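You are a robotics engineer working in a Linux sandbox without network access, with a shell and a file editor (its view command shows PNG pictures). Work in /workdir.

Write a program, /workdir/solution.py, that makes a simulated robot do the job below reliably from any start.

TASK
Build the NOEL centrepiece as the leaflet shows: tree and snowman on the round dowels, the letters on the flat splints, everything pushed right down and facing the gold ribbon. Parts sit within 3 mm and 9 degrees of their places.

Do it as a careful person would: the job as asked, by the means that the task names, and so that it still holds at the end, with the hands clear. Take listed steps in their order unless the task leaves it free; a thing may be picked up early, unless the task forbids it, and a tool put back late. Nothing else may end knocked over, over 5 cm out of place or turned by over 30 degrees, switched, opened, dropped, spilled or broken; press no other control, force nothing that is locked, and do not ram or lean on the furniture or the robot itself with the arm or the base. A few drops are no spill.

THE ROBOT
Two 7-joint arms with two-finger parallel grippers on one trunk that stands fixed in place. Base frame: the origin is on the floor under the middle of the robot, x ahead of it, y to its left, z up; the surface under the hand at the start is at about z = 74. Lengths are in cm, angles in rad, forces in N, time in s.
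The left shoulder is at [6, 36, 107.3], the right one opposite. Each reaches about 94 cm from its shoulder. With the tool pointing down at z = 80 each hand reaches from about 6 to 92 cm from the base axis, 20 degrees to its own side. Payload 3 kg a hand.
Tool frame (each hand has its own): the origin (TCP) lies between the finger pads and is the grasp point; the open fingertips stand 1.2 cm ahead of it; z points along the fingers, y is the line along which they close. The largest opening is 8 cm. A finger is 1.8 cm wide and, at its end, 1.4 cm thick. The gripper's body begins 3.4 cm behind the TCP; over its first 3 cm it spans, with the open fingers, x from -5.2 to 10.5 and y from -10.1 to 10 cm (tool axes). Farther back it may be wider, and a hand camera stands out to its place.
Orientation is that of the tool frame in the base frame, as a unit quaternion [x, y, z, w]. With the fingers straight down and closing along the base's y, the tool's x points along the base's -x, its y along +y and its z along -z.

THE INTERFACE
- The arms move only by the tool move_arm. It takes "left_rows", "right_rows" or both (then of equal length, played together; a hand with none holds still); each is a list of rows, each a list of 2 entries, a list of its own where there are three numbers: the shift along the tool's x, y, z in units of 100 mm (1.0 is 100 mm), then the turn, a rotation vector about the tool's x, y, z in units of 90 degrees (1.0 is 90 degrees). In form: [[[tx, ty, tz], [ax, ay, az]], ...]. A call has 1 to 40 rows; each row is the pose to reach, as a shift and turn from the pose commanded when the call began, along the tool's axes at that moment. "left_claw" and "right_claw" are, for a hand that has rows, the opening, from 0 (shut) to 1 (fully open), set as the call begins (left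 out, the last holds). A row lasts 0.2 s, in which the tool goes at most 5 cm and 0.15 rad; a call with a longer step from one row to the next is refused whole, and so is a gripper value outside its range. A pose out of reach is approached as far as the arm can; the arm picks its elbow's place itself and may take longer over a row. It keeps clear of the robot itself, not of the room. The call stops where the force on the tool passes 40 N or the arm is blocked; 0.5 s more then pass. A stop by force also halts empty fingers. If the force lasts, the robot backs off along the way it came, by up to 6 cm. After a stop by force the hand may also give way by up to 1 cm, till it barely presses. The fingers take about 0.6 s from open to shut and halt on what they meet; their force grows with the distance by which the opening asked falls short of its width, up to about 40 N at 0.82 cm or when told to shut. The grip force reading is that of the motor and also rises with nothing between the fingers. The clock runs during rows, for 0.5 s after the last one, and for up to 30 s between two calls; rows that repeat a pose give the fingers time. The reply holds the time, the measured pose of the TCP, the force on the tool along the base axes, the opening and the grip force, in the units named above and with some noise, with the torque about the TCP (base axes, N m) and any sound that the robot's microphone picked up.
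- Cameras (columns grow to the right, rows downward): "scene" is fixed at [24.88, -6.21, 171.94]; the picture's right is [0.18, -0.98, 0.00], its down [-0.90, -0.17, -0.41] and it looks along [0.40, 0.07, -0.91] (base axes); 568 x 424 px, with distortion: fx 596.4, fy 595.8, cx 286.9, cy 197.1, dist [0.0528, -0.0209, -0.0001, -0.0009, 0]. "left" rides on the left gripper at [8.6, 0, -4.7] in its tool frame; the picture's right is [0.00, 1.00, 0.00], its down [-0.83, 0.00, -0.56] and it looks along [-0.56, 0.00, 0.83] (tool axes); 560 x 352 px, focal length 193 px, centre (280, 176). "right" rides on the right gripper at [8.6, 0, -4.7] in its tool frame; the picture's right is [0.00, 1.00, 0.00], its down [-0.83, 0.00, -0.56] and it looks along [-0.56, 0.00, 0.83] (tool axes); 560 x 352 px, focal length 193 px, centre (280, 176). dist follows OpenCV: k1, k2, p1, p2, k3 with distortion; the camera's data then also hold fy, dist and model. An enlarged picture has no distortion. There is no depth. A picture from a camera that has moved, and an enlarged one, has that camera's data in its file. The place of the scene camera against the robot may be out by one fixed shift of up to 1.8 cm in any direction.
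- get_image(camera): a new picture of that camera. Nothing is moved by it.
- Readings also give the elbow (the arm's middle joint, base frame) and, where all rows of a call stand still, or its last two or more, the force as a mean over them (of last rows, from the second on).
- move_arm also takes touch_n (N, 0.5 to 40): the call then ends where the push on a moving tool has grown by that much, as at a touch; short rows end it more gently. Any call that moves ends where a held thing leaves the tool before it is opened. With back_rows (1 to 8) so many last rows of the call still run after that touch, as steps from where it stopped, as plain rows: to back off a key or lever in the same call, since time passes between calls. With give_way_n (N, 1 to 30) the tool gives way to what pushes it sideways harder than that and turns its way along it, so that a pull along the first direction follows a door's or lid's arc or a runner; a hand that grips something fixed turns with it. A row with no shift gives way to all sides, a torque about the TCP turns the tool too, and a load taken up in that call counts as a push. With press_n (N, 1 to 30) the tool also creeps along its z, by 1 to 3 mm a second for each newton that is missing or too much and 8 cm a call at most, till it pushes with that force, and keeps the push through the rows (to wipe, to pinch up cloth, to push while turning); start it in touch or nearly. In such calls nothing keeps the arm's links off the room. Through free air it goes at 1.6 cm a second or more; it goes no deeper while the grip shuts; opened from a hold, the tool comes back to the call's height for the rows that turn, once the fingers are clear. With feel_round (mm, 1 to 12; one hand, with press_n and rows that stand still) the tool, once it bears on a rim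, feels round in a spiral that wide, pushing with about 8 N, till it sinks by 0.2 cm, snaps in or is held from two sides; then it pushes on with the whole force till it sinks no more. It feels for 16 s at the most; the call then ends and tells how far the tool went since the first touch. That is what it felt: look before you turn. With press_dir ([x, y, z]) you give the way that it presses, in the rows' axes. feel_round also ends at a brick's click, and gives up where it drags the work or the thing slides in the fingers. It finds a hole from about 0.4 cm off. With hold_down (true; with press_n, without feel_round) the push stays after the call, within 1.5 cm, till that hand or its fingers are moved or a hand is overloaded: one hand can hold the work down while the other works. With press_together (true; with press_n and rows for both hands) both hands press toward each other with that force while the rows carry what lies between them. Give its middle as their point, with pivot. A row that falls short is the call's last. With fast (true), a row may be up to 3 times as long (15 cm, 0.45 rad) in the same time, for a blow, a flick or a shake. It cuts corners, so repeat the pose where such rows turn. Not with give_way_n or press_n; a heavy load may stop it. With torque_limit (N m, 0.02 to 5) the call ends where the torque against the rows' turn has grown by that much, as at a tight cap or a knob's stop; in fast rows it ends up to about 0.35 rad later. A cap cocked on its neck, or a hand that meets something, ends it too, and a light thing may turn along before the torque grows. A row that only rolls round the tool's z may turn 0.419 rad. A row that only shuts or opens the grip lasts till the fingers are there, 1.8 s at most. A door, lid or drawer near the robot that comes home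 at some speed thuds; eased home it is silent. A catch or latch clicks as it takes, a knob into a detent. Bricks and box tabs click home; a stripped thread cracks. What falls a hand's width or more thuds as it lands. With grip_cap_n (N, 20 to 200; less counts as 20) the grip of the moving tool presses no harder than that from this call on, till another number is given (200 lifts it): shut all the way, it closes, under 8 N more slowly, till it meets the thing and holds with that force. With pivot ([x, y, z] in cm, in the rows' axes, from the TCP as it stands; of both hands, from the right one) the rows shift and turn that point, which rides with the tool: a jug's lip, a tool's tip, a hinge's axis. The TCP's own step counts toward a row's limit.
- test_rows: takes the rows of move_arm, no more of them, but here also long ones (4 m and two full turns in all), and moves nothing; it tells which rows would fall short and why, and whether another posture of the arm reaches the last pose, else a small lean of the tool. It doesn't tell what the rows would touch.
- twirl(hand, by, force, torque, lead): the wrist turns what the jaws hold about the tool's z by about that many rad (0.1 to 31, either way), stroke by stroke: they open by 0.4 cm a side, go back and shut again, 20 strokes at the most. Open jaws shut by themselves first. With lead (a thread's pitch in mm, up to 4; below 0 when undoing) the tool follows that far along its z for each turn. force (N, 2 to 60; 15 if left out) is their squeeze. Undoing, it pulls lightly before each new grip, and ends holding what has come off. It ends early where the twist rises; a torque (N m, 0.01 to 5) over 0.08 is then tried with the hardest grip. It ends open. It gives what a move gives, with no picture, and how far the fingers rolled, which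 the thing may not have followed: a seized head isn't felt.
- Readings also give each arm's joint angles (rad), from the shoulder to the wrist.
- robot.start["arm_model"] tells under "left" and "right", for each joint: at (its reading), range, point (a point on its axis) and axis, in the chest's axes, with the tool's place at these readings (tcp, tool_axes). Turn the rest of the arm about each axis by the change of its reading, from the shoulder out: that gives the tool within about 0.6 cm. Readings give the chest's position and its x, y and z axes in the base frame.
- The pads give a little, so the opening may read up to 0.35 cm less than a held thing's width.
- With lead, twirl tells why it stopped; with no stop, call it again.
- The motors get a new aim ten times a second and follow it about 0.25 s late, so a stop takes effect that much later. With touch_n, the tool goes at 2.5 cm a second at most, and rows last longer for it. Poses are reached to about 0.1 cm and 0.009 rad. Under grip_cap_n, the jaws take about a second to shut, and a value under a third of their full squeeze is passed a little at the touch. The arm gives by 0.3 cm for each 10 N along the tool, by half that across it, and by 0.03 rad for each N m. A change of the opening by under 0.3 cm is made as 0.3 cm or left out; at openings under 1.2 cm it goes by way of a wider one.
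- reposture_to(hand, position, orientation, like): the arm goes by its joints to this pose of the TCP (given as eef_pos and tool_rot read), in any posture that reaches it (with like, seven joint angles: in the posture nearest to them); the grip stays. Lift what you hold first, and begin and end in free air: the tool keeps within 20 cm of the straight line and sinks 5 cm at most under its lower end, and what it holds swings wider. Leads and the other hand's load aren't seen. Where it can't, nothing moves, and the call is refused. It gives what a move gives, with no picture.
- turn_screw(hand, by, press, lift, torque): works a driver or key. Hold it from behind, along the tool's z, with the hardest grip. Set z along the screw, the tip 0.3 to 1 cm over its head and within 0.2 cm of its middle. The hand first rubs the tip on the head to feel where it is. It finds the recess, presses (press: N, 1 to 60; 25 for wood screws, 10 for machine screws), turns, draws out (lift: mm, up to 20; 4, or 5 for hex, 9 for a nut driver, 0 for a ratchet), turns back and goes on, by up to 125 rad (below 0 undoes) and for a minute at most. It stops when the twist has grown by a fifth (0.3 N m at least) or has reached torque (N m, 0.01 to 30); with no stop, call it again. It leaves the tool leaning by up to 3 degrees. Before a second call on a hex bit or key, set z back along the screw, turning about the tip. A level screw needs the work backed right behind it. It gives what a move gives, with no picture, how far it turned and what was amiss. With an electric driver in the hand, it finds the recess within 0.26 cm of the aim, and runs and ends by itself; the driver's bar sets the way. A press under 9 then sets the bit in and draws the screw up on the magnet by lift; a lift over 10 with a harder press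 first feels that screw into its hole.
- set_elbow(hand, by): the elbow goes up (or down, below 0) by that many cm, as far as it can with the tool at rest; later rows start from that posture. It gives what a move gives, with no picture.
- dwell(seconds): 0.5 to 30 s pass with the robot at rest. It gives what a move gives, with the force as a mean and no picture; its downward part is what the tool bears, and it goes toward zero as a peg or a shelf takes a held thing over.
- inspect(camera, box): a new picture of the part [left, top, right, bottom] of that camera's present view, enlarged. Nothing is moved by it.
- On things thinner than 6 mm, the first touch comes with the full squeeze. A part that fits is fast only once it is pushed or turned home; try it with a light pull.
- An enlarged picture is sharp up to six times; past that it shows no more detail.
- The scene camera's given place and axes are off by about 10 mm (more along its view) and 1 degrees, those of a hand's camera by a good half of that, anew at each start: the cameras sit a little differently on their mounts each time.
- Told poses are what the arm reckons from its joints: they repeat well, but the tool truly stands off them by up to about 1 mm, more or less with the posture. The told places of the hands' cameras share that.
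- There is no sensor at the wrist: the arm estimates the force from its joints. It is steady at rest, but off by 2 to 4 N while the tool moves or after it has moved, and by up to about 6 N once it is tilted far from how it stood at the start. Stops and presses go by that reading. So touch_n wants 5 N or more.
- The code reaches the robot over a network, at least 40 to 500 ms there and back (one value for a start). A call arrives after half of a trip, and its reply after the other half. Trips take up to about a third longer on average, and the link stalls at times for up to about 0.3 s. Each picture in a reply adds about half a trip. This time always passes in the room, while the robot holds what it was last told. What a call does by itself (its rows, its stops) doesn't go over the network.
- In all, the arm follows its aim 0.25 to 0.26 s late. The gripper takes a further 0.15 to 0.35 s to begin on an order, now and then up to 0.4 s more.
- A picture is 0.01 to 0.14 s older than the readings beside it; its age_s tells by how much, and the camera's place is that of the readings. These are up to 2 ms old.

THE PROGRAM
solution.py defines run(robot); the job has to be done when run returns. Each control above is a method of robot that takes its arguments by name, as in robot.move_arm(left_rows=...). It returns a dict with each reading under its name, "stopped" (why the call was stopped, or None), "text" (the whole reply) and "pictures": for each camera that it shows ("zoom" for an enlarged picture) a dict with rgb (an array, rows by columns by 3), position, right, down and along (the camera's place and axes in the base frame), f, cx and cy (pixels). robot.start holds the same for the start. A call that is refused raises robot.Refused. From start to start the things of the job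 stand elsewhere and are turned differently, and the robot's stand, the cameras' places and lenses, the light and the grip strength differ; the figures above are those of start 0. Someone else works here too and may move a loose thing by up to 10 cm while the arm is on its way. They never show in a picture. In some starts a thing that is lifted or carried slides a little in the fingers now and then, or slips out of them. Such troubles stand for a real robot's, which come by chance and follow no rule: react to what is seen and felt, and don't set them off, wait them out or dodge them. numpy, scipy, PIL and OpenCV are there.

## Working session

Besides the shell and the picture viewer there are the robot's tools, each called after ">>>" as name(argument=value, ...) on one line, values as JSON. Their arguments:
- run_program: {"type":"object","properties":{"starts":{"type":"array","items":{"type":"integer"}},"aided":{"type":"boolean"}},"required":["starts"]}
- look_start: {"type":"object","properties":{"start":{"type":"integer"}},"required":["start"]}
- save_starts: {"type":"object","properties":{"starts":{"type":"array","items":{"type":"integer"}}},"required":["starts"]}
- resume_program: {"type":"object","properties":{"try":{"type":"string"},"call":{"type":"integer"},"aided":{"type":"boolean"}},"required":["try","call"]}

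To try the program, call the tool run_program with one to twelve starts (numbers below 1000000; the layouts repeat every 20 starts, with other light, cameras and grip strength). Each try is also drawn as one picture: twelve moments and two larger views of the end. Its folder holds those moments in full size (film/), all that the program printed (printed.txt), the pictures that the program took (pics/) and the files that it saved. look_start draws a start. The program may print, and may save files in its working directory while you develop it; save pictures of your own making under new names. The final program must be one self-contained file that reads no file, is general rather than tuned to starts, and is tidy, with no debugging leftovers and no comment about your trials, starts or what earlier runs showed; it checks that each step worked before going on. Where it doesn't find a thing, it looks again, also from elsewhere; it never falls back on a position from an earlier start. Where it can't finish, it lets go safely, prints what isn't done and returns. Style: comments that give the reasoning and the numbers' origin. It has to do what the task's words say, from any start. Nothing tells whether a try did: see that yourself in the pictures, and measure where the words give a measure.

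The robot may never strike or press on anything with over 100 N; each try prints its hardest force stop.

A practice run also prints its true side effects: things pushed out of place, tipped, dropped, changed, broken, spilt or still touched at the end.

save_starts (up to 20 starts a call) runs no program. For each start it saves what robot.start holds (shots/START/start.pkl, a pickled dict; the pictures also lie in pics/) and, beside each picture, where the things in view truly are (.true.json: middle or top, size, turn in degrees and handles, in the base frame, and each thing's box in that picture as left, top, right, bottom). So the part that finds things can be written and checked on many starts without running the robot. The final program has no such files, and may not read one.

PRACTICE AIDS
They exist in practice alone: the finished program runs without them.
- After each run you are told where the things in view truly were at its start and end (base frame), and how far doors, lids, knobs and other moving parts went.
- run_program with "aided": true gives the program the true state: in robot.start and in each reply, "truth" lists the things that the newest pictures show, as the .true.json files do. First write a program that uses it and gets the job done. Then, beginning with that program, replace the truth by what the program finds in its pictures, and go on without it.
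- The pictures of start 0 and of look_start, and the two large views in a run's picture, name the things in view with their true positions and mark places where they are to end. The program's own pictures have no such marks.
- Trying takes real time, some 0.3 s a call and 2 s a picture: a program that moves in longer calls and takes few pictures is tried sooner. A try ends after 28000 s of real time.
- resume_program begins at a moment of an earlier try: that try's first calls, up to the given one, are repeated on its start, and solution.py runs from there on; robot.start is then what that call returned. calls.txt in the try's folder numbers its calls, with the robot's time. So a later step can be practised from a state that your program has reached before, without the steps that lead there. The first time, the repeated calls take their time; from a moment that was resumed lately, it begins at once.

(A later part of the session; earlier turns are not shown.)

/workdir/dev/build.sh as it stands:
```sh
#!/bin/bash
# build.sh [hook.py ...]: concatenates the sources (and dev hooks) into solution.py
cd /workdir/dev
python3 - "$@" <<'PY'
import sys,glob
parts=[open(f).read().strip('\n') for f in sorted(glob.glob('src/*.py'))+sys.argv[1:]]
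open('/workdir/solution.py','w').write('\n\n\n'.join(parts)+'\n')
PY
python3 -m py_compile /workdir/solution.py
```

```bash
cd /workdir/dev; cat src/a_head.py src/d_arm.py
```

```text
"""Builds the NOEL centrepiece in the leaflet's order."""
import contextlib
import copy
import itertools
from collections import namedtuple

import cv2
import numpy as np
from scipy import linalg, ndimage
from scipy.optimize import least_squares
from scipy.spatial import ConvexHull, KDTree
from scipy.spatial.transform import Rotation

# ---------------------------------------------------------------- geometry
# Lengths are in cm. A pose is a 4 x 4 matrix.

EX, EY, EZ = np.eye(3)


def unit(v):
    return np.asarray(v, float) / max(np.linalg.norm(v), 1e-12)


def turn(rotvec):
    return Rotation.from_rotvec(np.asarray(rotvec, float)).as_matrix()


def rotvec_of(matrix):
    return Rotation.from_matrix(matrix[:3, :3]).as_rotvec()


def pose(place=(0, 0, 0), axes=None):
    result = np.eye(4)
    result[:3, 3] = place
    if axes is not None:
        result[:3, :3] = axes
    return result


def squared(p):
    """The pose with its axes made square again, after rounding or many products."""
    return pose(p[:3, 3], turn(rotvec_of(p)))


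def inverse(p):
    return pose(-p[:3, :3].T @ p[:3, 3], p[:3, :3].T)


def apply(p, points):
    return np.asarray(points, float) @ p[:3, :3].T + p[:3, 3]


def shifted(p, shift):
    return pose(p[:3, 3] + np.asarray(shift, float), p[:3, :3])


def at_height(p, z):
    return shifted(p, EZ * (z - p[2, 3]))


def wrap(angle):
    return (angle + np.pi) % (2 * np.pi) - np.pi


def swing(a, b):
    """The shortest turn, as a rotation vector, that takes direction a to direction b."""
    axis = np.cross(a, b)
    if np.linalg.norm(axis) < 1e-9:
        axis = np.cross(a, EX if abs(a[0]) < 0.9 else EY) * 1e-9
    return unit(axis) * np.arctan2(np.linalg.norm(axis), np.dot(a, b))


def tilt_of(p):
    """How far a part's own z leans from upright."""
    return np.arccos(np.clip(p[2, 2], -1, 1))


def yaw_of(p):
    """A part's turn about the vertical, once its lean is taken out."""
    upright = turn(swing(p[:3, 2], EZ)) @ p[:3, :3]
    return np.arctan2(upright[1, 0], upright[0, 0])


def gap(a, b):
    """The distance and the angle between two poses."""
    return np.linalg.norm(a[:3, 3] - b[:3, 3]), np.linalg.norm(rotvec_of(a[:3, :3] @ b[:3, :3].T))
# ---------------------------------------------------------------- the arms

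DOWN = np.diag([-1.0, 1.0, -1.0])  # fingers straight down, closing along the base's y
# A hand camera in its tool frame, from the robot's data. Columns: right, down, along.
MOUNT = pose((8.58, 0, -4.63), np.array([[0, 1, 0], [-0.8268, 0, -0.5625], [-0.5625, 0, 0.8268]]).T)
CAMERA_F, CAMERA_SIZE = 193.4, (560, 352)
FULL_OPENING, MOST_ROWS = 8.0, 40
STEEPEST = 1.1  # leaning further at the table, the hand would bring the forearm down among the things
UNTWISTED = [0, -0.8, 0, 2.65, 0, 1.3, 0]  # joint angles with the hand pointing down near the shoulder

Load = namedtuple("Load", "part grip pose")  # what a hand holds, how, and its pose in the tool frame


class Mishap(Exception):
    """A step did not go as planned."""


def tool_pose(place, yaw=0.0, lean=(0, 0, 0)):
    """The tool pointing down, turned by yaw about the vertical, then leaned by a rotation vector."""
    return pose(place, turn(lean) @ turn(EZ * yaw) @ DOWN)


def yaw_and_lean(tool):
    lean = swing(-EZ, tool[:3, 2])
    flat = turn(-lean) @ tool[:3, :3] @ DOWN
    return np.arctan2(flat[1, 0], flat[0, 0]), lean


class Arm:
    """One arm with its camera. Rows are relative to the commanded pose, which no reading
    gives, so that pose is tracked here as the aim."""

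    def __init__(self, robot, name, both):
        self.robot, self.name, self.both = robot, name, both
        self.side = 1 if name == "left" else -1
        self.shoulder = np.array([6.0, 36.0 * self.side, 107.3])
        self.mount, self.gains = MOUNT, np.ones(3)  # the camera's true mount and white, once calibrated
        self.trim = np.eye(4)  # from the TCP's reading to the TCP that goes with the camera's told place
        self.load = None
        self.read(robot.start)
        self.aim = self.measured

    def read(self, reply):
        axes = Rotation.from_quat(reply[self.name + "_tool_rot"]).as_matrix()
        self.measured = pose(reply[self.name + "_eef_pos"], axes) @ self.trim
        self.joints = np.array(reply[self.name + "_joint angles"])
        self.force = np.array(reply[self.name + "_contact_force"])
        self.width, self.squeeze = reply[self.name + "_gripper_width"], reply[self.name + "_grasp_force"]

    def wrist_yaw(self, tool):
        """The tool's yaw, unwrapped to what the last joint can reach, and the margin to that
        joint's stops. The joint reads about the yaw less the bearing from the shoulder, and
        runs from -3.65 to 2.08 rad (mirrored in the two arms)."""
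        away = tool[:3, 3] - self.shoulder
        middle = np.arctan2(away[1], away[0]) - self.side * 0.785
        off = wrap(yaw_and_lean(tool)[0] - middle)
        return middle + off, 2.86 - abs(off)

    def stretch(self, tool):
        """How far the wrist is from the shoulder. By the arm's model it lies 21 cm behind the TCP
        and 8.8 cm off the tool's axis, on the arm's side."""
        away = apply(tool, EZ * -21) - self.shoulder
        return np.hypot(away @ tool[:3, 2], np.linalg.norm(np.cross(away, tool[:3, 2])) - 8.8)

    def strain(self, tool, steepest=STEEPEST, leeway=0.5):
        """A cost for leaning the tool and for nearing a joint's stop. The elbow is straight at a stretch
        of 72 cm and shut at 21; there the arm swings into a posture that reaches less."""
        margin, lean, stretch = self.wrist_yaw(tool)[1], np.arccos(np.clip(-tool[2, 2], -1, 1)), self.stretch(tool)
        if margin < 0.1 or lean > steepest or not 23 < stretch < 70:
            return np.inf
        return (2 * max(leeway - margin, 0) - 0.02 * margin + 0.1 * max(stretch - 60, 28 - stretch, 0) + 0.01 * stretch
                + 1.5 * lean ** 2)

    def between(self, start, goals, step=4.0, turn_step=0.13):
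        """Poses on straight lines from start through the goals, turning the way round that the wrist allows."""
        poses = []
        for a, b in zip([start, *goals], goals):
            ends = np.array([(*p[:3, 3], self.wrist_yaw(p)[0], *yaw_and_lean(p)[1]) for p in (a, b)])
            change = ends[1] - ends[0]
            angle = abs(change[3]) + np.linalg.norm(change[4:])
            count = int(np.ceil(max(np.linalg.norm(change[:3]) / step, angle / turn_step, 1e-6)))
            poses += [tool_pose(v[:3], v[3], v[4:]) for v in np.linspace(*ends, count + 1)[1:]]
        return poses

    def rows(self, poses):
        rows, turned = [], np.zeros(3)
        for step in (self.trim @ inverse(self.aim) @ p @ inverse(self.trim) for p in poses):
            # Past half a turn, the rotation vector has to run on rather than flip.
            short = rotvec_of(step)
            turned = min((short, short - 2 * np.pi * unit(short)), key=lambda v: np.linalg.norm(v - turned))
            rows.append([list(step[:3, 3] / 10), list(turned / (np.pi / 2))])
        return {self.name + "_rows": rows}

    def reaches(self, *goals):
        """Whether the arm can follow straight lines through the goals."""
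        if min(map(self.stretch, self.between(self.aim, goals, 3, 0.3))) < min(22.5, self.stretch(self.aim)):
            return False
        try:
            return "fall short" not in self.robot.test_rows(**self.rows(self.between(self.aim, goals, 20, 0.7)))["text"]
        except self.robot.Refused:
            return False

    def twist(self):
        """Where the upper arm passes the vertical, the joints at its two ends wind up against each other,
        by up to about 0.8 rad; a long lean does that to the forearm. Wound up, they meet their stops early."""
        return np.abs(self.joints[[2, 4]]).max()

    def untwist(self, goal):
        """Goes to a pose in free air by the joints, with the elbow up."""
        told = goal @ inverse(self.trim)
        try:
            reply = self.robot.reposture_to(hand=self.name, position=list(told[:3, 3]), like=UNTWISTED,
                                            orientation=list(Rotation.from_matrix(told[:3, :3]).as_quat()))
        except self.robot.Refused:
            return
        for arm in self.both:
            arm.read(reply)
            arm.aim = arm.measured

    def play(self, poses, **options):
        """One call through the poses. Returns why it stopped, or None."""
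        try:
            reply = self.robot.move_arm(**self.rows(poses), **options)
        except self.robot.Refused as refusal:
            raise Mishap(f"a move was refused ({refusal})")
        for arm in self.both:
            arm.read(reply)
            # After a stop, and at rest in free air, the commanded pose is the measured one.
            if reply["stopped"] or gap(poses[0], poses[-1])[0] > 2 and "touch_n" not in options:
                arm.aim = arm.measured
            elif arm is self:
                arm.aim = poses[-1]
        distance, angle = gap(poses[-1], self.measured)
        return reply["stopped"] or ("the arm fell short" if distance > 1 or angle > 0.05 else None)

    def attempt(self, *goals, step=4.0, opening=None, **options):
        """Moves along straight lines through the goals. Returns why it stopped, or None."""
        if opening is not None:
            options[self.name + "_claw"] = float(opening / FULL_OPENING)
        poses = [*self.between(self.aim, goals, step), goals[-1]]  # the repeat lets it settle
        alarms = 0
        while poses:
            why = self.play(poses[:MOST_ROWS], **options)
            if not why:
                poses = poses[MOST_ROWS:]
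            elif "left the tool" in why and alarms < 3 and (not self.load or self.holds()):
                # Foam that settles in the jaws is reported as lost, too: go on from here.
                nearest = np.argmin([np.dot(gap(self.aim, p), (1, 10)) for p in poses[:MOST_ROWS]])
                poses, alarms = self.between(self.aim, [*poses[nearest + 1:], poses[-1]], step), alarms + 1
            else:
                return why
        return None

    def move(self, *goals, **options):
        why = self.attempt(*goals, **options)
        if why:
            raise Mishap(why)

    def wait(self):
        self.read(self.robot.dwell(seconds=0.5))

    def claw(self, opening, cap=200, rest=2):
        """Sets the fingers, which start up to 0.75 s late and take up to 1 s. Returns whether they
        came to rest for that many half seconds: on foam they overshoot and may hunt."""
        self.play([self.aim] * 4, **{self.name + "_claw": float(opening / FULL_OPENING)}, grip_cap_n=cap)
        widths = [self.width]
        for _ in range(3 * rest):
            self.wait()
            widths.append(self.width)
            if len(widths) > rest and np.ptp(widths[-rest - 1:]) < 0.08:
                return True
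        return False

    def close(self, opening, width):
        """Closes on a width to an opening, or shut. Returns whether the fingers came to rest."""
        # Closing, they may stop 1.5 mm past their aim; opening, they don't. So a slight squash is reached from below.
        if 0 < width - opening < 0.2:
            self.claw(opening - 0.35)
        # Only the wooden sticks are under 1 cm. With the full squeeze, a jam is felt before they slip.
        return self.claw(opening, rest=5) if opening else self.claw(0, cap=200 if width < 1 else 20)

    def holds(self):
        """Whether the fingers press on something. Empty, they read under 0.3 N unless they are shut."""
        for _ in range(3):
            if self.squeeze > 0.6 and self.width > 0.08:
                return True
            self.wait()
        return False

    def view(self, reply, camera):
        """The view in a reply. Hand and eye have to agree, so the readings are trimmed to it."""
        view = View(reply["pictures"][camera], self)
        change = inverse(self.measured) @ view.tool
        self.trim, self.aim, self.measured = squared(self.trim @ change), squared(self.aim @ change), view.tool
        return view

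    def picture(self, points=None):
        """A picture, enlarged to the given points if there are any."""
        if points is None:
            return self.view(self.robot.get_image(camera=self.name), self.name)
        seen = apply(inverse(self.measured @ self.mount), points)
        size = np.array(CAMERA_SIZE, float)
        pixels = np.clip(CAMERA_F * seen[:, :2] / np.maximum(seen[:, 2:], 1) + size / 2, 0, size)
        low, high = pixels.min(0), pixels.max(0)
        half = size / 2 * np.clip(((high - low) / size).max(), 1 / 6, 1)  # sharp up to six times
        middle = np.clip((low + high) / 2, half, size - half)
        window = [int(round(v)) for v in (*(middle - half), *(middle + half))]
        return self.view(self.robot.inspect(camera=self.name, box=window), "zoom")

    def panorama(self):
        """The camera's whole view at twice the size, from its four quarters."""
        width, height = CAMERA_SIZE[0] // 2, CAMERA_SIZE[1] // 2
        quarters = [self.robot.inspect(camera=self.name, box=[x, y, x + width, y + height])["pictures"]["zoom"]
                    for y in (0, height) for x in (0, width)]
        return View({**quarters[0], "rgb": stitch([quarter["rgb"] for quarter in quarters])}, self)
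```

```bash
cd /workdir/dev; cp -r src src_ctx13a; ./build.sh hook_log.py; wc ../solution.py; df -h /workdir | tail -1; du -sh ../runs
```

```text
  2381  16361 133484 ../solution.py
/dev/vda        252G   17G   66G  20% /
15G	../runs
```

>>> run_program(starts=[81,82,83,84,85,86,87,88])

```text
start 81: the program ran to its end; ended at 1581 s after 1303 calls; force stops 0; side effects: none; picture: runs/052_start81/film.png
truly, at the start (base frame, cm): round bamboo dowel middle [54.1, 33.9, 80.4], turned -90.0 degrees; round bamboo dowel middle [54.1, 30.0, 80.4], turned -90.0 degrees; largest green tree tier middle [45.8, 24.0, 75.9], turned -90.0 degrees; large green tree tier middle [32.9, 43.8, 75.7], turned -178.0 degrees; small green tree tier middle [49.5, 40.6, 75.9], turned -52.0 degrees; smallest green tree tier middle [37.8, 23.8, 75.9], turned -90.0 degrees; gold tree star middle [54.2, 22.0, 77.1], turned -90.0 degrees; snowman body middle [53.7, -8.0, 77.1], turned -103.0 degrees; snowman head middle [42.7, -31.7, 76.6], turned -169.0 degrees; black snowman hat middle [30.4, -24.0, 75.9], turned 77.0 degrees; red letter n middle [45.9, -26.3, 78.0], turned 2.0 degrees; red letter o middle [36.3, -15.4, 78.0], turned -90.0 degrees; red letter e middle [33.8, -32.0, 78.0], turned 1.0 degrees; red letter l middle [46.1, -14.4, 78.0], turned 158.0 degrees; centrepiece leaflet middle [74.5, 1.9, 87.3], turned -78.0 degrees; centrepiece work board middle [43.8, 5.0, 75.6], turned -90.0 degrees
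truly, at the end (base frame, cm): largest green tree tier middle [43.4, 12.3, 78.7], turned -116.0 degrees; large green tree tier middle [43.4, 12.3, 80.7], turned -166.0 degrees; small green tree tier middle [43.4, 12.3, 82.7], turned -76.0 degrees; snowman body middle [43.4, -2.1, 79.9], turned -90.0 degrees; snowman head middle [42.9, -2.1, 83.9], turned -90.0 degrees; black snowman hat middle [43.4, -2.1, 86.7], turned 79.0 degrees; red letter o middle [37.3, 7.7, 80.8], turned -90.0 degrees; red letter e middle [37.3, 1.6, 80.8], turned -90.0 degrees; red letter l middle [37.2, -4.1, 80.8], turned -90.0 degrees
The centrepiece is built.

start 82: the program ran to its end; ended at 1813 s after 1467 calls; force stops 0; side effects: none; picture: runs/052_start82/film.png
truly, at the start (base frame, cm): round bamboo dowel middle [59.1, 18.9, 80.4], turned -90.0 degrees; round bamboo dowel middle [59.1, 15.0, 80.4], turned -90.0 degrees; largest green tree tier middle [50.8, 9.0, 75.9], turned -90.0 degrees; large green tree tier middle [50.8, 17.0, 75.9], turned -90.0 degrees; small green tree tier middle [34.0, 22.7, 75.9], turned -115.0 degrees; smallest green tree tier middle [42.8, 8.8, 75.9], turned -90.0 degrees; gold tree star middle [59.2, 7.0, 77.1], turned -90.0 degrees; snowman body middle [57.5, -28.0, 77.1], turned -166.0 degrees; snowman head middle [44.6, -39.7, 76.6], turned -12.0 degrees; black snowman hat middle [61.9, -39.1, 75.9], turned 73.0 degrees; red letter n middle [52.6, -44.1, 78.0], turned 139.0 degrees; red letter o middle [43.1, -33.2, 78.0], turned -147.0 degrees; red letter e middle [35.9, -44.2, 78.0], turned -106.0 degrees; red letter l middle [53.8, -34.3, 78.0], turned -16.0 degrees; centrepiece leaflet middle [78.0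, -2.0, 87.3], turned -86.0 degrees; centrepiece work board middle [48.8, -10.0, 75.6], turned -90.0 degrees
truly, at the end (base frame, cm): flat bamboo splint middle [42.2, -7.4, 77.2], turned -90.0 degrees; flat bamboo splint middle [42.3, 0.7, 77.2], turned -90.0 degrees; flat bamboo splint middle [42.2, -19.0, 77.2], turned -90.0 degrees; largest green tree tier middle [48.4, -2.8, 78.7], turned -115.0 degrees; large green tree tier middle [48.4, -2.8, 80.7], turned -105.0 degrees; small green tree tier middle [48.4, -2.8, 82.7], turned -154.0 degrees; smallest green tree tier middle [48.4, -2.8, 84.7], turned -104.0 degrees; gold tree star middle [48.4, -2.7, 87.9], turned -90.0 degrees; snowman body middle [48.4, -17.1, 79.9], turned -86.0 degrees; snowman head middle [47.8, -17.1, 83.9], turned -89.0 degrees; black snowman hat middle [48.4, -17.1, 86.7], turned -137.0 degrees; red letter n middle [42.3, -1.0, 80.8], turned -90.0 degrees; red letter o middle [42.2, -7.4, 80.8], turned -90.0 degrees; red letter e middle [42.2, -13.4, 80.8], turned -90.0 degrees; red letter l middle [42.2, -19.1, 80.8], turned -90.0 degrees
the body: something has been moved
the head: it is turned
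The centrepiece is built.

start 83: the program ran to its end; ended at 1955 s after 1373 calls; force stops 0; side effects: none; picture: runs/052_start83/film.png
truly, at the start (base frame, cm): round bamboo dowel middle [74.1, 33.9, 80.4], turned -90.0 degrees; round bamboo dowel middle [74.3, 30.1, 80.4], turned -90.0 degrees; flat bamboo splint middle [54.3, 36.8, 76.5], turned -90.0 degrees; flat bamboo splint middle [54.3, 34.2, 76.5], turned -90.0 degrees; flat bamboo splint middle [54.3, 31.6, 76.5], turned -90.0 degrees; flat bamboo splint middle [54.3, 29.0, 76.5], turned -90.0 degrees; largest green tree tier middle [65.8, 24.0, 75.9], turned -90.0 degrees; large green tree tier middle [77.1, 40.0, 75.9], turned 179.0 degrees; small green tree tier middle [49.9, 31.8, 75.9], turned 159.0 degrees; smallest green tree tier middle [57.5, 25.7, 75.9], turned -25.0 degrees; gold tree star middle [74.2, 22.0, 77.1], turned -90.0 degrees; snowman body middle [75.4, -7.6, 77.1], turned 138.0 degrees; snowman head middle [56.0, -22.4, 76.6], turned 146.0 degrees; black snowman hat middle [70.5, -27.1, 75.9], turned -113.0 degrees; red letter n middle [64.8, -24.3, 78.0], turned -90.0 degrees; red letter o middle [56.3, -15.3, 78.0], turned -90.0 degrees
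truly, at the end (base frame, cm): largest green tree tier middle [63.4, 12.1, 78.7], turned -94.0 degrees; large green tree tier middle [63.4, 12.1, 80.7], turned 116.0 degrees; small green tree tier middle [63.4, 12.1, 82.7], turned 121.0 degrees; smallest green tree tier middle [63.4, 12.1, 84.7], turned -14.0 degrees; gold tree star middle [63.4, 12.1, 87.9], turned -90.0 degrees; snowman body middle [63.4, -2.2, 79.9], turned -90.0 degrees; snowman head middle [62.8, -2.2, 83.9], turned -90.0 degrees; black snowman hat middle [63.4, -2.2, 86.7], turned -108.0 degrees; red letter n middle [57.2, 13.8, 80.8], turned -90.0 degrees; red letter o middle [57.2, 7.5, 80.8], turned -90.0 degrees; red letter e middle [57.3, 1.6, 80.8], turned -90.0 degrees; red letter l middle [57.2, -4.1, 80.8], turned -90.0 degrees
the body: it is not in the hand
The centrepiece is built.

start 84: the program ran to its end; ended at 2630 s after 1878 calls; force stops 0; side effects: none; picture: runs/052_start84/film.png
truly, at the start (base frame, cm): round bamboo dowel middle [59.1, 18.9, 80.4], turned -90.0 degrees; round bamboo dowel middle [59.1, 15.0, 80.4], turned -90.0 degrees; flat bamboo splint middle [39.3, 21.8, 76.5], turned -90.0 degrees; flat bamboo splint middle [39.3, 19.2, 76.5], turned -90.0 degrees; flat bamboo splint middle [39.3, 16.6, 76.5], turned -90.0 degrees; flat bamboo splint middle [39.3, 14.0, 76.5], turned -90.0 degrees; largest green tree tier middle [50.8, 9.0, 75.9], turned -90.0 degrees; large green tree tier middle [34.9, 27.8, 75.9], turned 79.0 degrees; small green tree tier middle [33.3, -0.6, 75.7], turned -169.0 degrees; smallest green tree tier middle [42.8, 8.8, 75.9], turned -90.0 degrees; gold tree star middle [62.3, 13.7, 77.1],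 turned 97.0 degrees; snowman body middle [68.3, -35.5, 76.2], turned -165.0 degrees; snowman head middle [54.7, -34.7, 76.6], turned -124.0 degrees; black snowman hat middle [60.2, -46.2, 75.9], turned 101.0 degrees; red letter n middle [49.2, -43.6, 78.0], turned 164.0 degrees; red letter o middle [43.5, -29.1, 78.0], turned -63.0 degrees
truly, at the end (base frame, cm): flat bamboo splint middle [42.3, -19.2, 77.2], turned 90.0 degrees; largest green tree tier middle [48.5, -2.9, 78.7], turned -105.0 degrees; large green tree tier middle [48.5, -2.9, 80.7], turned -58.0 degrees; small green tree tier middle [48.5, -2.9, 82.7], turned -56.0 degrees; smallest green tree tier middle [48.5, -2.9, 84.7], turned -90.0 degrees; gold tree star middle [48.5, -2.9, 87.9], turned 90.0 degrees; snowman body middle [48.5, -17.3, 79.9], turned -90.0 degrees; snowman head middle [47.9, -17.3, 83.9], turned -90.0 degrees; black snowman hat middle [48.5, -17.3, 86.7], turned 135.0 degrees; red letter n middle [42.3, -1.3, 80.8], turned -90.0 degrees; red letter o middle [43.5, -29.1, 78.0], turned -63.0 degrees; red letter e middle [35.9, -46.1, 78.0], turned 28.0 degrees; red letter l middle [51.4, -26.4, 78.0], turned 91.0 degrees
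the body: it is turned
the L: it is out of reach
the L: it is out of reach
the L: it is not in the hand
the L: it is out of reach
the L: it is out of reach
the L: it is out of reach
the L: it is out of reach
the L: it is out of reach
the L: it is out of reach
the L: it is out of reach
the L: it is out of reach
the L: it is out of reach
the L: it is out of reach
the L: it is out of reach
Not done: the L, the O, the E

start 85: the program ran to its end; ended at 1802 s after 1334 calls; force stops 1, the hardest at 40 N; side effects: none; picture: runs/052_start85/film.png
truly, at the start (base frame, cm): round bamboo dowel middle [54.1, 28.9, 80.4], turned -90.0 degrees; round bamboo dowel middle [54.1, 25.0, 80.4], turned -90.0 degrees; flat bamboo splint middle [34.3, 31.8, 76.5], turned -90.0 degrees; flat bamboo splint middle [34.3, 29.2, 76.5], turned -90.0 degrees; flat bamboo splint middle [34.3, 26.6, 76.5], turned -90.0 degrees; flat bamboo splint middle [34.3, 24.0, 76.5], turned -90.0 degrees; largest green tree tier middle [45.8, 19.0, 75.9], turned -90.0 degrees; large green tree tier middle [55.8, 39.1, 75.6], turned -83.0 degrees; small green tree tier middle [36.5, 38.5, 75.8], turned -12.0 degrees; smallest green tree tier middle [37.5, 20.4, 75.9], turned 84.0 degrees; gold tree star middle [54.2, 17.0, 77.1], turned -90.0 degrees; snowman body middle [54.0, -11.1, 77.1], turned 20.0 degrees; snowman head middle [53.9, -35.3, 76.6], turned 39.0 degrees; black snowman hat middle [45.7, -35.3, 75.9], turned -113.0 degrees; red letter n middle [44.8, -29.3, 78.0], turned -90.0 degrees; red letter o middle [36.3, -20.3, 78.0], turned -90.0 degrees
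truly, at the end (base frame, cm): flat bamboo splint middle [37.3, -9.1, 77.2], turned 90.0 degrees; largest green tree tier middle [43.4, 7.2, 78.7], turned -113.0 degrees; large green tree tier middle [43.4, 7.2, 80.7], turned 141.0 degrees; small green tree tier middle [43.4, 7.2, 82.7], turned -120.0 degrees; smallest green tree tier middle [43.4, 7.2, 84.7], turned 69.0 degrees; gold tree star middle [43.4, 7.2, 87.9], turned -90.0 degrees; snowman body middle [43.5, -7.2, 79.9], turned -92.0 degrees; snowman head middle [42.9, -7.2, 83.9], turned -91.0 degrees; black snowman hat middle [43.5, -7.2, 86.7], turned 171.0 degrees; red letter n middle [37.3, 8.8, 80.8], turned -90.0 degrees; red letter o middle [37.3, 2.6, 80.8], turned -90.0 degrees; red letter e middle [37.3, -3.4, 80.8], turned -90.0 degrees; red letter l middle [37.3, -9.1, 80.8], turned -90.0 degrees
The centrepiece is built.

start 86: the program ran to its end; ended at 1759 s after 1496 calls; force stops 1, the hardest at 40 N; side effects: none; picture: runs/052_start86/film.png
truly, at the start (base frame, cm): round bamboo dowel middle [59.1, 18.9, 80.4], turned -90.0 degrees; round bamboo dowel middle [59.1, 15.0, 80.4], turned -90.0 degrees; flat bamboo splint middle [39.3, 21.8, 76.5], turned -90.0 degrees; flat bamboo splint middle [39.3, 19.2, 76.5], turned -90.0 degrees; flat bamboo splint middle [39.3, 16.6, 76.5], turned -90.0 degrees; flat bamboo splint middle [39.3, 14.0, 76.5], turned -90.0 degrees; largest green tree tier middle [50.8, 9.0, 75.9], turned -90.0 degrees; large green tree tier middle [46.0, 18.2, 75.9], turned -90.0 degrees; small green tree tier middle [34.9, 22.7, 75.9], turned -46.0 degrees; smallest green tree tier middle [45.3, 12.4, 75.9], turned 108.0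 degrees; gold tree star middle [59.2, 7.0, 77.1], turned -90.0 degrees; snowman body middle [59.2, -26.5, 77.1], turned -90.0 degrees; snowman head middle [46.8, -36.8, 76.6], turned 67.0 degrees; black snowman hat middle [62.1, -35.4, 75.9], turned -19.0 degrees; red letter n middle [53.0, -41.4, 78.0], turned 78.0 degrees; red letter o middle [43.6, -29.0, 78.0], turned 34.0 degrees
truly, at the end (base frame, cm): flat bamboo splint middle [42.2, -19.1, 77.2], turned 90.0 degrees; largest green tree tier middle [48.3, -2.8, 78.7], turned -126.0 degrees; large green tree tier middle [48.3, -2.8, 80.7], turned -138.0 degrees; small green tree tier middle [48.3, -2.8, 82.7], turned 59.0 degrees; smallest green tree tier middle [48.3, -2.8, 84.7], turned 89.0 degrees; gold tree star middle [48.3, -2.8, 87.9], turned -91.0 degrees; snowman body middle [48.4, -17.1, 79.9], turned -90.0 degrees; snowman head middle [47.8, -17.2, 83.9], turned -86.0 degrees; black snowman hat middle [48.4, -17.1, 86.7], turned 79.0 degrees; red letter n middle [42.2, -1.1, 80.8], turned -90.0 degrees; red letter o middle [42.1, -7.4, 80.8], turned 90.0 degrees; red letter e middle [42.2, -13.4, 80.8], turned -90.0 degrees; red letter l middle [42.2, -19.1, 80.8], turned -90.0 degrees
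the E: it is not in the hand
The centrepiece is built.

start 87: the program ran to its end; ended at 1724 s after 1394 calls; force stops 0; side effects: none; picture: runs/052_start87/film.png
truly, at the start (base frame, cm): round bamboo dowel middle [54.1, 23.9, 80.4], turned -90.0 degrees; round bamboo dowel middle [54.1, 20.0, 80.4], turned -90.0 degrees; flat bamboo splint middle [34.3, 26.8, 76.5], turned -90.0 degrees; largest green tree tier middle [45.8, 14.0, 75.9], turned -90.0 degrees; large green tree tier middle [41.7, 25.4, 75.9], turned 173.0 degrees; small green tree tier middle [32.7, 34.2, 75.5], turned -129.0 degrees; smallest green tree tier middle [37.6, 16.3, 75.9], turned 170.0 degrees; gold tree star middle [54.2, 12.0, 77.1], turned -90.0 degrees; snowman body middle [66.1, -31.5, 76.2], turned -68.0 degrees; snowman head middle [53.7, -29.5, 76.6], turned -90.0 degrees; black snowman hat middle [35.1, -33.6, 75.9], turned -22.0 degrees; red letter n middle [47.4, -38.6, 78.0], turned 26.0 degrees; red letter o middle [36.3, -25.3, 78.0], turned -90.0 degrees; red letter e middle [38.4, -40.9, 78.0], turned 159.0 degrees; red letter l middle [46.0, -26.7, 78.0], turned 88.0 degrees; centrepiece leaflet middle [71.7, 0.0, 87.3], turned -86.0 degrees
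truly, at the end (base frame, cm): flat bamboo splint middle [37.2, 5.6, 77.2], turned 90.0 degrees; flat bamboo splint middle [37.2, -14.1, 77.2], turned 90.0 degrees; largest green tree tier middle [43.4, 2.2, 78.7], turned -106.0 degrees; large green tree tier middle [43.3, 2.1, 80.7], turned 115.0 degrees; small green tree tier middle [43.3, 2.1, 82.7], turned -128.0 degrees; smallest green tree tier middle [43.3, 2.1, 84.7], turned 131.0 degrees; gold tree star middle [43.3, 2.1, 87.9], turned -94.0 degrees; snowman body middle [43.4, -12.2, 79.9], turned -88.0 degrees; snowman head middle [42.8, -12.2, 83.9], turned -88.0 degrees; black snowman hat middle [43.4, -12.2, 86.7], turned 100.0 degrees; red letter n middle [37.2, 3.9, 80.8], turned -90.0 degrees; red letter o middle [37.2, -2.4, 80.8], turned -89.0 degrees; red letter e middle [37.2, -8.4, 80.8], turned -90.0 degrees; red letter l middle [37.2, -14.1, 80.8], turned -90.0 degrees
the small tier: it has moved
the body: it is turned
The centrepiece is built.

start 88: the program ran to its end; ended at 1660 s after 1286 calls; force stops 0; side effects: none; picture: runs/052_start88/film.png
truly, at the start (base frame, cm): round bamboo dowel middle [64.1, 33.9, 80.4], turned -90.0 degrees; round bamboo dowel middle [64.1, 30.0, 80.4], turned -90.0 degrees; flat bamboo splint middle [44.3, 36.8, 76.5], turned -90.0 degrees; flat bamboo splint middle [44.3, 34.2, 76.5], turned -90.0 degrees; flat bamboo splint middle [44.3, 31.6, 76.5], turned -90.0 degrees; flat bamboo splint middle [44.3, 29.0, 76.5], turned -90.0 degrees; largest green tree tier middle [55.8, 24.0, 75.9], turned -90.0 degrees; large green tree tier middle [37.6, 37.6, 75.6], turned -125.0 degrees; small green tree tier middle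 [50.5, 37.4, 75.9], turned -5.0 degrees; smallest green tree tier middle [48.7, 28.5, 75.9], turned -139.0 degrees; gold tree star middle [63.8, 0.1, 77.1], turned -12.0 degrees; snowman body middle [62.9, -11.2, 77.1], turned -11.0 degrees; snowman head middle [68.8, -24.8, 76.6], turned 114.0 degrees; black snowman hat middle [47.2, -30.6, 75.9], turned 18.0 degrees; red letter n middle [61.0, -30.3, 78.0], turned 162.0 degrees; red letter o middle [46.3, -15.4, 78.0], turned -90.0 degrees
truly, at the end (base frame, cm): flat bamboo splint middle [47.3, -4.1, 77.2], turned 90.0 degrees; largest green tree tier middle [53.4, 12.2, 78.7], turned -129.0 degrees; large green tree tier middle [53.4, 12.2, 80.7], turned 33.0 degrees; small green tree tier middle [53.4, 12.2, 82.7], turned -30.0 degrees; smallest green tree tier middle [53.4, 12.2, 84.7], turned 176.0 degrees; gold tree star middle [53.4, 12.2, 87.9], turned -91.0 degrees; snowman body middle [53.5, -2.2, 79.9], turned -90.0 degrees; snowman head middle [52.9, -2.2, 83.9], turned -90.0 degrees; black snowman hat middle [53.5, -2.2, 86.7], turned 36.0 degrees; red letter n middle [47.2, 13.8, 80.8], turned -90.0 degrees; red letter o middle [47.3, 7.5, 80.8], turned -89.0 degrees; red letter e middle [47.3, 1.5, 80.8], turned -90.0 degrees; red letter l middle [47.3, -4.1, 80.8], turned -90.0 degrees
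The centrepiece is built.
```

```bash
cd /workdir; grep -n "BUILD 14" runs/052_start84/log.txt; awk '/== BUILD 14/{p=1} p' runs/052_start84/log.txt | cut -c1-260 | head -120
```

```text
240: 954  1192 == BUILD 14 the N
 954  1192 == BUILD 14 the N
 957  1200    untwist left [-0.12 -0.63 -0.28  2.26 -0.17  1.5  -0.34]
 958  1200 PICK the N right cost 1.59 w 2.0 open 3.4 at [0.  0.  5.6] from [ 49.2 -43.6  77.9] yaw -16 to [42.2  0.7 77.6] yaw 90 lean [-24.   0.] rise 0.00 q [-0.11 -0.64 -0.29  2.26 -0.17  1.5  -0.33]
 962  1204    refit the N True [139] sc 0.98 seen 19 d [ 0.05 -0.04  0.02] r [-0.2  0.3  0. ] n1
 965  1209    refit the N True [140] sc 0.97 seen 19 d [ 0.    0.02 -0.03] r [-0.1 -0.1  0. ] n1
 967  1212    STOP row 3 (right hand): the held thing left the tool [] [51.15, -44.2, 80.65] [-2.2, 1.0, 1.7]
 975  1222    close 1.85 True 1.9 2.7
 976  1222    hand w 1.9 N 2.7 rel [0.12 0.05 0.13] [ 0.3  0.  -0. ] [141] sc 0.98 seen 18 n 1 z 80.69 F [-2.7  0.8  0.3]
 979  1226    hand w 2.01 N 6.3 rel [0.11 0.05 0.18] [ 0.2 -0.3 -0. ] [142] sc 0.98 seen 18 n 1 z 83.65 F [-0.6  0.6  1.1]
 988  1237    sight [ 0.16 -0.1   0.02] [143] sc 0.77 seen 8 d [ 0.13 -0.03 -0.04] r [-0.1  0.1 -0.2] n1
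 991  1239    hand w 2.01 N 7.2 rel [0.1  0.05 0.19] [ 0.2 -0.3  0.1] [144] sc 0.99 seen 18 n 1 z 97.32 F [ 0.   0.3 -0.6]
 993  1245    hand w 2.01 N 6.8 rel [0.1  0.05 0.19] [ 0.2 -0.3 -0. ] [145] sc 0.98 seen 18 n 1 z 86.01 F [0.5 0.6 2.2]
 997  1250    hand w 2.01 N 6.8 rel [0.1  0.04 0.19] [ 0.2 -0.3 -0. ] [146] sc 0.99 seen 18 n 3 z 84.27 F [1.3 0.3 1.6]
 997  1250    sink 0.55 True foot [ 0.02 -0.02  0.06]
1000  1253    hand w 2.01 N 6.3 rel [0.1  0.05 0.19] [ 0.1  0.1 -0. ] [147] sc 0.98 seen 16 n 3 z 83.57 F [-0.2  0.5  2.5]
1000  1253    sink 1.1 True foot [ 0.   -0.02  0.04]
1000  1253    let go w 2.01 6.3 F [-0.2  0.5  2.5] foot [ 0.   -0.02 -0.06]
1013  1269   examine the N (array([ 0.26, -0.12, -0.04]), 'yaw 0.1 tilt 0.2') [148] sc 0.97 seen 98
1013  1269 == BUILD 15 the L
1014  1269 PICK the L right cost 3.02 w 1.6 open 3.0 at [0.  1.4 5.2] from [ 50.9 -27.9  77.9] yaw -178 to [ 42.2 -19.1  77.6] yaw -0 lean [ -0. -36.] rise 0.00 q [ 0.5  -0.03  0.24  2.53  0.02  0.64  0.72]
1018  1278    refit the L True [149] sc 0.99 seen 29 d [ 0.03 -0.08  0.08] r [ 0.1 -0.2  0.1] n1
1021  1283    refit the L True [150] sc 0.97 seen 24 d [-0.04 -0.01 -0.02] r [0.  0.4 0. ] n1
1030  1295    close 1.45 True 1.5 1.3
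1031  1295    hand w 1.5 N 1.3 rel [ 0.09  0.13 -0.03] [ 0.1 -0.3 -0.1] [151] sc 0.96 seen 24 n 1 z 80.31 F [-0.4  2.8  2.4]
1034  1299    hand w 1.5 N 2.0 rel [ 0.09  0.13 -0.03] [-0.  -0.4 -0.1] [152] sc 0.93 seen 24 n 1 z 83.56 F [-0.8  3.  -0.6]
1040  1310    sight [ 0.23 -0.01  0.05] [153] sc 0.96 seen 4 d [0.16 0.09 0.02] r [-0.   0.2 -0.3] n1
1042  1313   MISHAP insert it is out of reach
1042  1313   MISHAP step it is out of reach
1045  1318 PUT AWAY
1051  1327    hand w 1.5 N 1.6 rel [0.19 0.13 0.14] [ 0.  -0.9 -0.1] [154] sc 0.96 seen 24 n 1 z 83.72 F [-1.1  1.8  0.8]
1053  1331    let go w 1.5 1.6 F [-0.7  1.6 -0.8] foot [-0.02  0.01  0.02]
1070  1353   study the L (array([ 51. , -27.8,  77.9]), 'up', array([0., 0., 1.]), 'yaw -178') [155] sc 0.97 seen 104 d [ 0.1   0.2  -0.03] r [-0.1  0.2 -0. ] n5
1071  1353 PICK the L right cost 3.02 w 1.6 open 3.0 at [0.  1.4 5.2] from [ 51.  -27.8  77.9] yaw -178 to [ 42.2 -19.1  77.6] yaw -0 lean [ -0. -36.] rise 0.00 q [ 0.36  0.13 -0.12  2.55  0.04  0.47  1.6 ]
1076  1366    refit the L True [156] sc 0.98 seen 29 d [-0.02 -0.09  0.04] r [ 0.1  0.1 -0.3] n1
1079  1370    refit the L True [157] sc 0.94 seen 24 d [-0.06 -0.01 -0.03] r [0.1 0.1 0.3] n1
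1080  1372    STOP row 4 (right hand): the held thing left the tool [] [51.1, -29.3, 80.21] [1.2, 2.1, 1.9]
1092  1387    close 1.45 True 1.46 1.3
1093  1387    hand w 1.46 N 1.3 rel [-0.05  0.17  0.05] [ 0.1  0.  -0.1] [158] sc 0.93 seen 23 n 1 z 80.30 F [1.1 1.7 2.1]
1096  1391    hand w 1.5 N 1.9 rel [-0.05  0.13  0.05] [-0.   0.1 -0.1] [159] sc 0.94 seen 23 n 1 z 83.55 F [1.  0.2 2.4]
1102  1402    sight [ 0.2  -0.01  0.06] [160] sc 0.97 seen 4 d [-0.03  0.    0.  ] r [ 0.   0.1 -0.1] n1
1104  1405   MISHAP insert it is out of reach
1104  1405   MISHAP step it is out of reach
1107  1409 PUT AWAY
1113  1418    hand w 1.5 N 2.2 rel [0.   0.12 0.21] [ 0.  -0.3 -0.1] [161] sc 0.95 seen 23 n 1 z 83.61 F [-0.3 -0.3 -0.7]
1115  1423    let go w 1.5 2.0 F [-0.6  1.2  1.5] foot [0.06 0.03 0.01]
1132  1445   study the L (array([ 51.1, -27.7,  77.9]), 'up', array([0., 0., 1.]), 'yaw -178') [162] sc 0.98 seen 104 d [ 0.16  0.17 -0.03] r [-0.1 -0.1  0.1] n5
1133  1445 PICK the L right cost 3.02 w 1.6 open 3.0 at [0.  1.4 5.2] from [ 51.1 -27.7  77.9] yaw -178 to [ 42.2 -19.1  77.6] yaw -0 lean [ -0. -36.] rise 0.00 q [ 0.58  0.14 -0.33  2.55  0.1   0.46  1.56]
1138  1457    refit the L True [163] sc 0.99 seen 29 d [-0.05 -0.05  0.  ] r [ 0.   0.1 -0.2] n1
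1141  1462    refit the L True [164] sc 0.94 seen 24 d [-0.04 -0.    0.01] r [0.1 0.  0.1] n1
1157  1482    close 1.45 True 1.43 1.6
1158  1482    hand w 1.43 N 1.6 rel [0.05 0.2  0.04] [ 0.1  0.4 -0.1] [165] sc 0.94 seen 24 n 1 z 80.37 F [-0.1  2.   1.4]
1163  1490    hand w 1.43 N 0.1   n 0 z 83.60 F [0.8 2.2 1.2]
1163  1490   MISHAP in_hand it is not in the hand
1163  1490   MISHAP pick it is not in the hand
1163  1490   MISHAP pick it is not in the hand
1163  1490   MISHAP step it is not in the hand
1197  1521 find: missing [] found [('the L', [51.1, -27.7, 77.9], 0)] cpu 8
1209  1551   study the L (array([ 51.1, -27.7,  77.9]), 'up', array([0., 0., 1.]), 'yaw -178') [167] sc 0.98 seen 104 d [-0.01  0.02  0.04] r [-0.  -0.1  0. ] n5
1210  1551 PICK the L right cost 3.02 w 1.6 open 3.0 at [0.  1.4 5.2] from [ 51.1 -27.7  77.9] yaw -178 to [ 42.2 -19.1  77.6] yaw -0 lean [ -0. -36.] rise 0.00 q [ 0.07  0.14  0.16  2.54 -0.05  0.47  1.67]
1215  1563    refit the L True [168] sc 0.99 seen 29 d [-0.02 -0.07  0.01] r [ 0.1  0.  -0.1] n1
1218  1567    refit the L True [169] sc 0.94 seen 24 d [-0.03  0.02 -0.01] r [-0.   0.1 -0.1] n1
1219  1570    STOP row 4 (right hand): the held thing left the tool [] [51.17, -29.14, 80.18] [0.7, 1.4, -0.1]
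1232  1586    close 1.45 True 1.5 1.9
1233  1586    hand w 1.5 N 1.9 rel [-0.11  0.13  0.06] [ 0.1 -0.2 -0. ] [170] sc 0.91 seen 23 n 1 z 80.27 F [ 1.3  0.6 -1.3]
1236  1590    hand w 1.5 N 2.3 rel [-0.1   0.12  0.04] [ 0.2 -0.3  0.1] [171] sc 0.93 seen 23 n 1 z 85.16 F [ 0.   1.4 -0.3]
1242  1601    sight [0.25 0.   0.07] [172] sc 0.97 seen 4 d [0.04 0.01 0.01] r [-0.   0.1 -0.1] n1
1245  1605    untwist right [-0.43 -0.19  0.61  2.28  0.13  1.03  0.1 ]
1245  1605   MISHAP insert it is out of reach
1245  1605   MISHAP step it is out of reach
1248  1609 PUT AWAY
1254  1619    hand w 1.46 N 1.6 rel [-0.03  0.17  0.18] [-0.  -1.1 -0.3] [173] sc 0.92 seen 23 n 1 z 83.68 F [-1.5  0.5  0. ]
1256  1623    let go w 1.5 1.5 F [ 0.9 -0.3  0.3] foot [-0.02  0.09  0.05]
1275  1656   study the L (array([ 51.1, -27.5,  77.9]), 'up', array([0., 0., 1.]), 'yaw -178') [174] sc 0.97 seen 104 d [ 0.11  0.27 -0.02] r [-0.1 -0.1 -0.2] n5
1276  1656 PICK the L right cost 3.03 w 1.6 open 3.0 at [0.  1.4 5.2] from [ 51.1 -27.5  77.9] yaw -178 to [ 42.2 -19.1  77.6] yaw -0 lean [ -0. -36.] rise 0.00 q [ 0.06  0.14  0.17  2.54 -0.04  0.47  1.67]
1281  1668    refit the L True [175] sc 0.99 seen 29 d [-0.04 -0.06  0.03] r [ 0.1  0.  -0.2] n1
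1284  1673    refit the L True [176] sc 0.90 seen 24 d [-0.05 -0.01  0.  ] r [0.  0.1 0.3] n1
1293  1685    close 1.45 True 1.43 1.6
1294  1685    hand w 1.43 N 1.6 rel [-0.05  0.19  0.04] [ 0.3 -0.1 -0. ] [177] sc 0.92 seen 23 n 1 z 80.32 F [ 0.4  2.4 -0.3]
1297  1689    hand w 1.46 N 2.0 rel [-0.06  0.16  0.05] [ 0.2 -0.2  0. ] [178] sc 0.93 seen 23 n 1 z 85.08 F [0.3 1.6 1. ]
1303  1700    sight [0.25 0.01 0.07] [179] sc 0.95 seen 4 d [-0.01  0.01  0.01] r [ 0.   0.1 -0.2] n1
1306  1704    untwist right [-0.45 -0.2   0.63  2.28  0.14  1.02  0.1 ]
1306  1704   MISHAP insert it is out of reach
1306  1704   MISHAP step it is out of reach
1309  1708 PUT AWAY
1315  1717    hand w 1.46 N 2.0 rel [-0.01  0.17  0.17] [ 0.1 -1.  -0.1] [180] sc 0.93 seen 23 n 1 z 83.55 F [0.  1.6 1.2]
1317  1722    let go w 1.46 2.0 F [ 0.7 -0.3  1.1] foot [ 0.04 -0.05  0.09]
1336  1755   study the L (array([ 51.2, -27.4,  78. ]), 'up', array([0., 0., 1.]), 'yaw -178') [181] sc 0.97 seen 104 d [ 0.13  0.16 -0.01] r [-0.1 -0.1 -0.1] n5
1337  1755 PICK the L right cost 3.03 w 1.6 open 3.0 at [0.  1.4 5.2] from [ 51.2 -27.4  78. ] yaw -178 to [ 42.2 -19.1  77.6] yaw -0 lean [ -0. -36.] rise 0.00 q [ 0.1   0.14  0.13  2.54 -0.04  0.47  1.67]
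1342  1766    refit the L True [182] sc 0.99 seen 29 d [-0.01 -0.08  0.01] r [ 0.1 -0.  -0.3] n1
1345  1771    refit the L True [183] sc 0.89 seen 24 d [-0.06 -0.   -0.03] r [-0.   0.2  0.3] n1
1354  1783    close 1.45 True 1.5 1.7
1355  1783    hand w 1.5 N 1.7 rel [-0.03  0.12  0.08] [ 0.2 -0.1  0.1] [184] sc 0.88 seen 23 n 1 z 80.33 F [-0.9  0.4  1.7]
1358  1787    hand w 1.5 N 1.6 rel [0.01 0.13 0.05] [ 0.1 -0.7 -0.2] [185] sc 0.90 seen 23 n 1 z 83.62 F [ 0.6  3.  -0.4]
1364  1798    sight [0.23 0.02 0.08] [186] sc 0.97 seen 4 d [-0.03  0.01  0.  ] r [0.1 0.1 0. ] n1
1367  1802    untwist right [-0.41 -0.19  0.59  2.28  0.12  1.02  0.11]
1367  1802   MISHAP insert it is out of reach
1367  1802   MISHAP step it is out of reach
1370  1806 PUT AWAY
1376  1816    hand w 1.5 N 1.5 rel [0.04 0.13 0.23] [ 0.1 -0.7  0. ] [187] sc 0.92 seen 23 n 1 z 83.62 F [-0.3  0.4  0. ]
1378  1820    let go w 1.5 1.3 F [-1.5  0.1  0. ] foot [-0.04  0.04 -0.  ]
1397  1853   study the L (array([ 51.3, -27.3,  77.9]), 'up', array([0., 0., 1.]), 'yaw -179') [188] sc 0.97 seen 104 d [ 0.06  0.17 -0.03] r [-0.1 -0.   0. ] n5
1398  1853 PICK the L right cost 3.03 w 1.6 open 3.0 at [0.  1.4 5.2] from [ 51.3 -27.3  77.9] yaw -179 to [ 42.2 -19.1  77.6] yaw -0 lean [ -0. -36.] rise 0.00 q [ 0.1   0.14  0.13  2.53 -0.04  0.47  1.67]
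1403  1864    refit the L True [189] sc 0.98 seen 29 d [-0.04 -0.07  0.03] r [ 0.1 -0.1  0. ] n1
1406  1869    refit the L True [190] sc 0.90 seen 24 d [-0.05 -0.01 -0.01] r [-0.   0.2 -0.3] n1
1415  1881    close 1.45 True 1.43 2.1
1416  1881    hand w 1.43 N 2.1 rel [0.01 0.19 0.05] [ 0.2 -0.1 -0. ] [191] sc 0.90 seen 23 n 1 z 80.34 F [0.7 2.1 0. ]
1419  1885    hand w 1.46 N 1.8 rel [0.02 0.17 0.04] [-0.  -0.5 -0.3] [192] sc 0.90 seen 23 n 1 z 83.58 F [-1.   1.2  0.1]
1425  1896    sight [0.21 0.03 0.08] [193] sc 0.96 seen 4 d [-0.02  0.01  0.  ] r [-0.   0.1  0. ] n1
1428  1900    untwist right [-0.41 -0.19  0.59  2.28  0.13  1.02  0.1 ]
1428  1900   MISHAP insert it is out of reach
1428  1900   MISHAP step it is out of reach
1431  1904 PUT AWAY
1437  1914    hand w 1.46 N 1.4 rel [0.06 0.17 0.16] [ 0.1 -0.8 -0.1] [194] sc 0.91 seen 23 n 1 z 83.71 F [-0.6  1.3 -1. ]
1439  1918    let go w 1.46 2.5 F [-1.1  3.9  0.5] foot [-0.07  0.04  0.04]
1458  1952   study the L (array([ 51.3, -27.2,  77.9]), 'up', array([0., 0., 1.]), 'yaw -178') [195] sc 0.97 seen 104 d [ 0.04  0.2  -0.02] r [-0.1 -0.   0.1] n5
1459  1952 PICK the L right cost 3.03 w 1.6 open 3.0 at [0.  1.4 5.2] from [ 51.3 -27.2  77.9] yaw -178 to [ 42.2 -19.1  77.6] yaw -0 lean [ -0. -36.] rise 0.00 q [ 0.08  0.14  0.15  2.53 -0.04  0.47  1.68]
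1464  1963    refit the L True [196] sc 0.99 seen 29 d [-0.06 -0.04  0.05] r [ 0.1 -0.  -0.3] n1
1467  1968    refit the L True [197] sc 0.91 seen 24 d [-0.01 -0.01 -0.06] r [-0.   0.2  0.2] n1
1476  1980    close 1.45 True 1.5 2.1
1477  1980    hand w 1.5 N 2.1 rel [0.01 0.12 0.05] [ 0.3 -0.3  0.1] [198] sc 0.88 seen 23 n 48 z 80.31 F [-1.4  1.   0.6]
```

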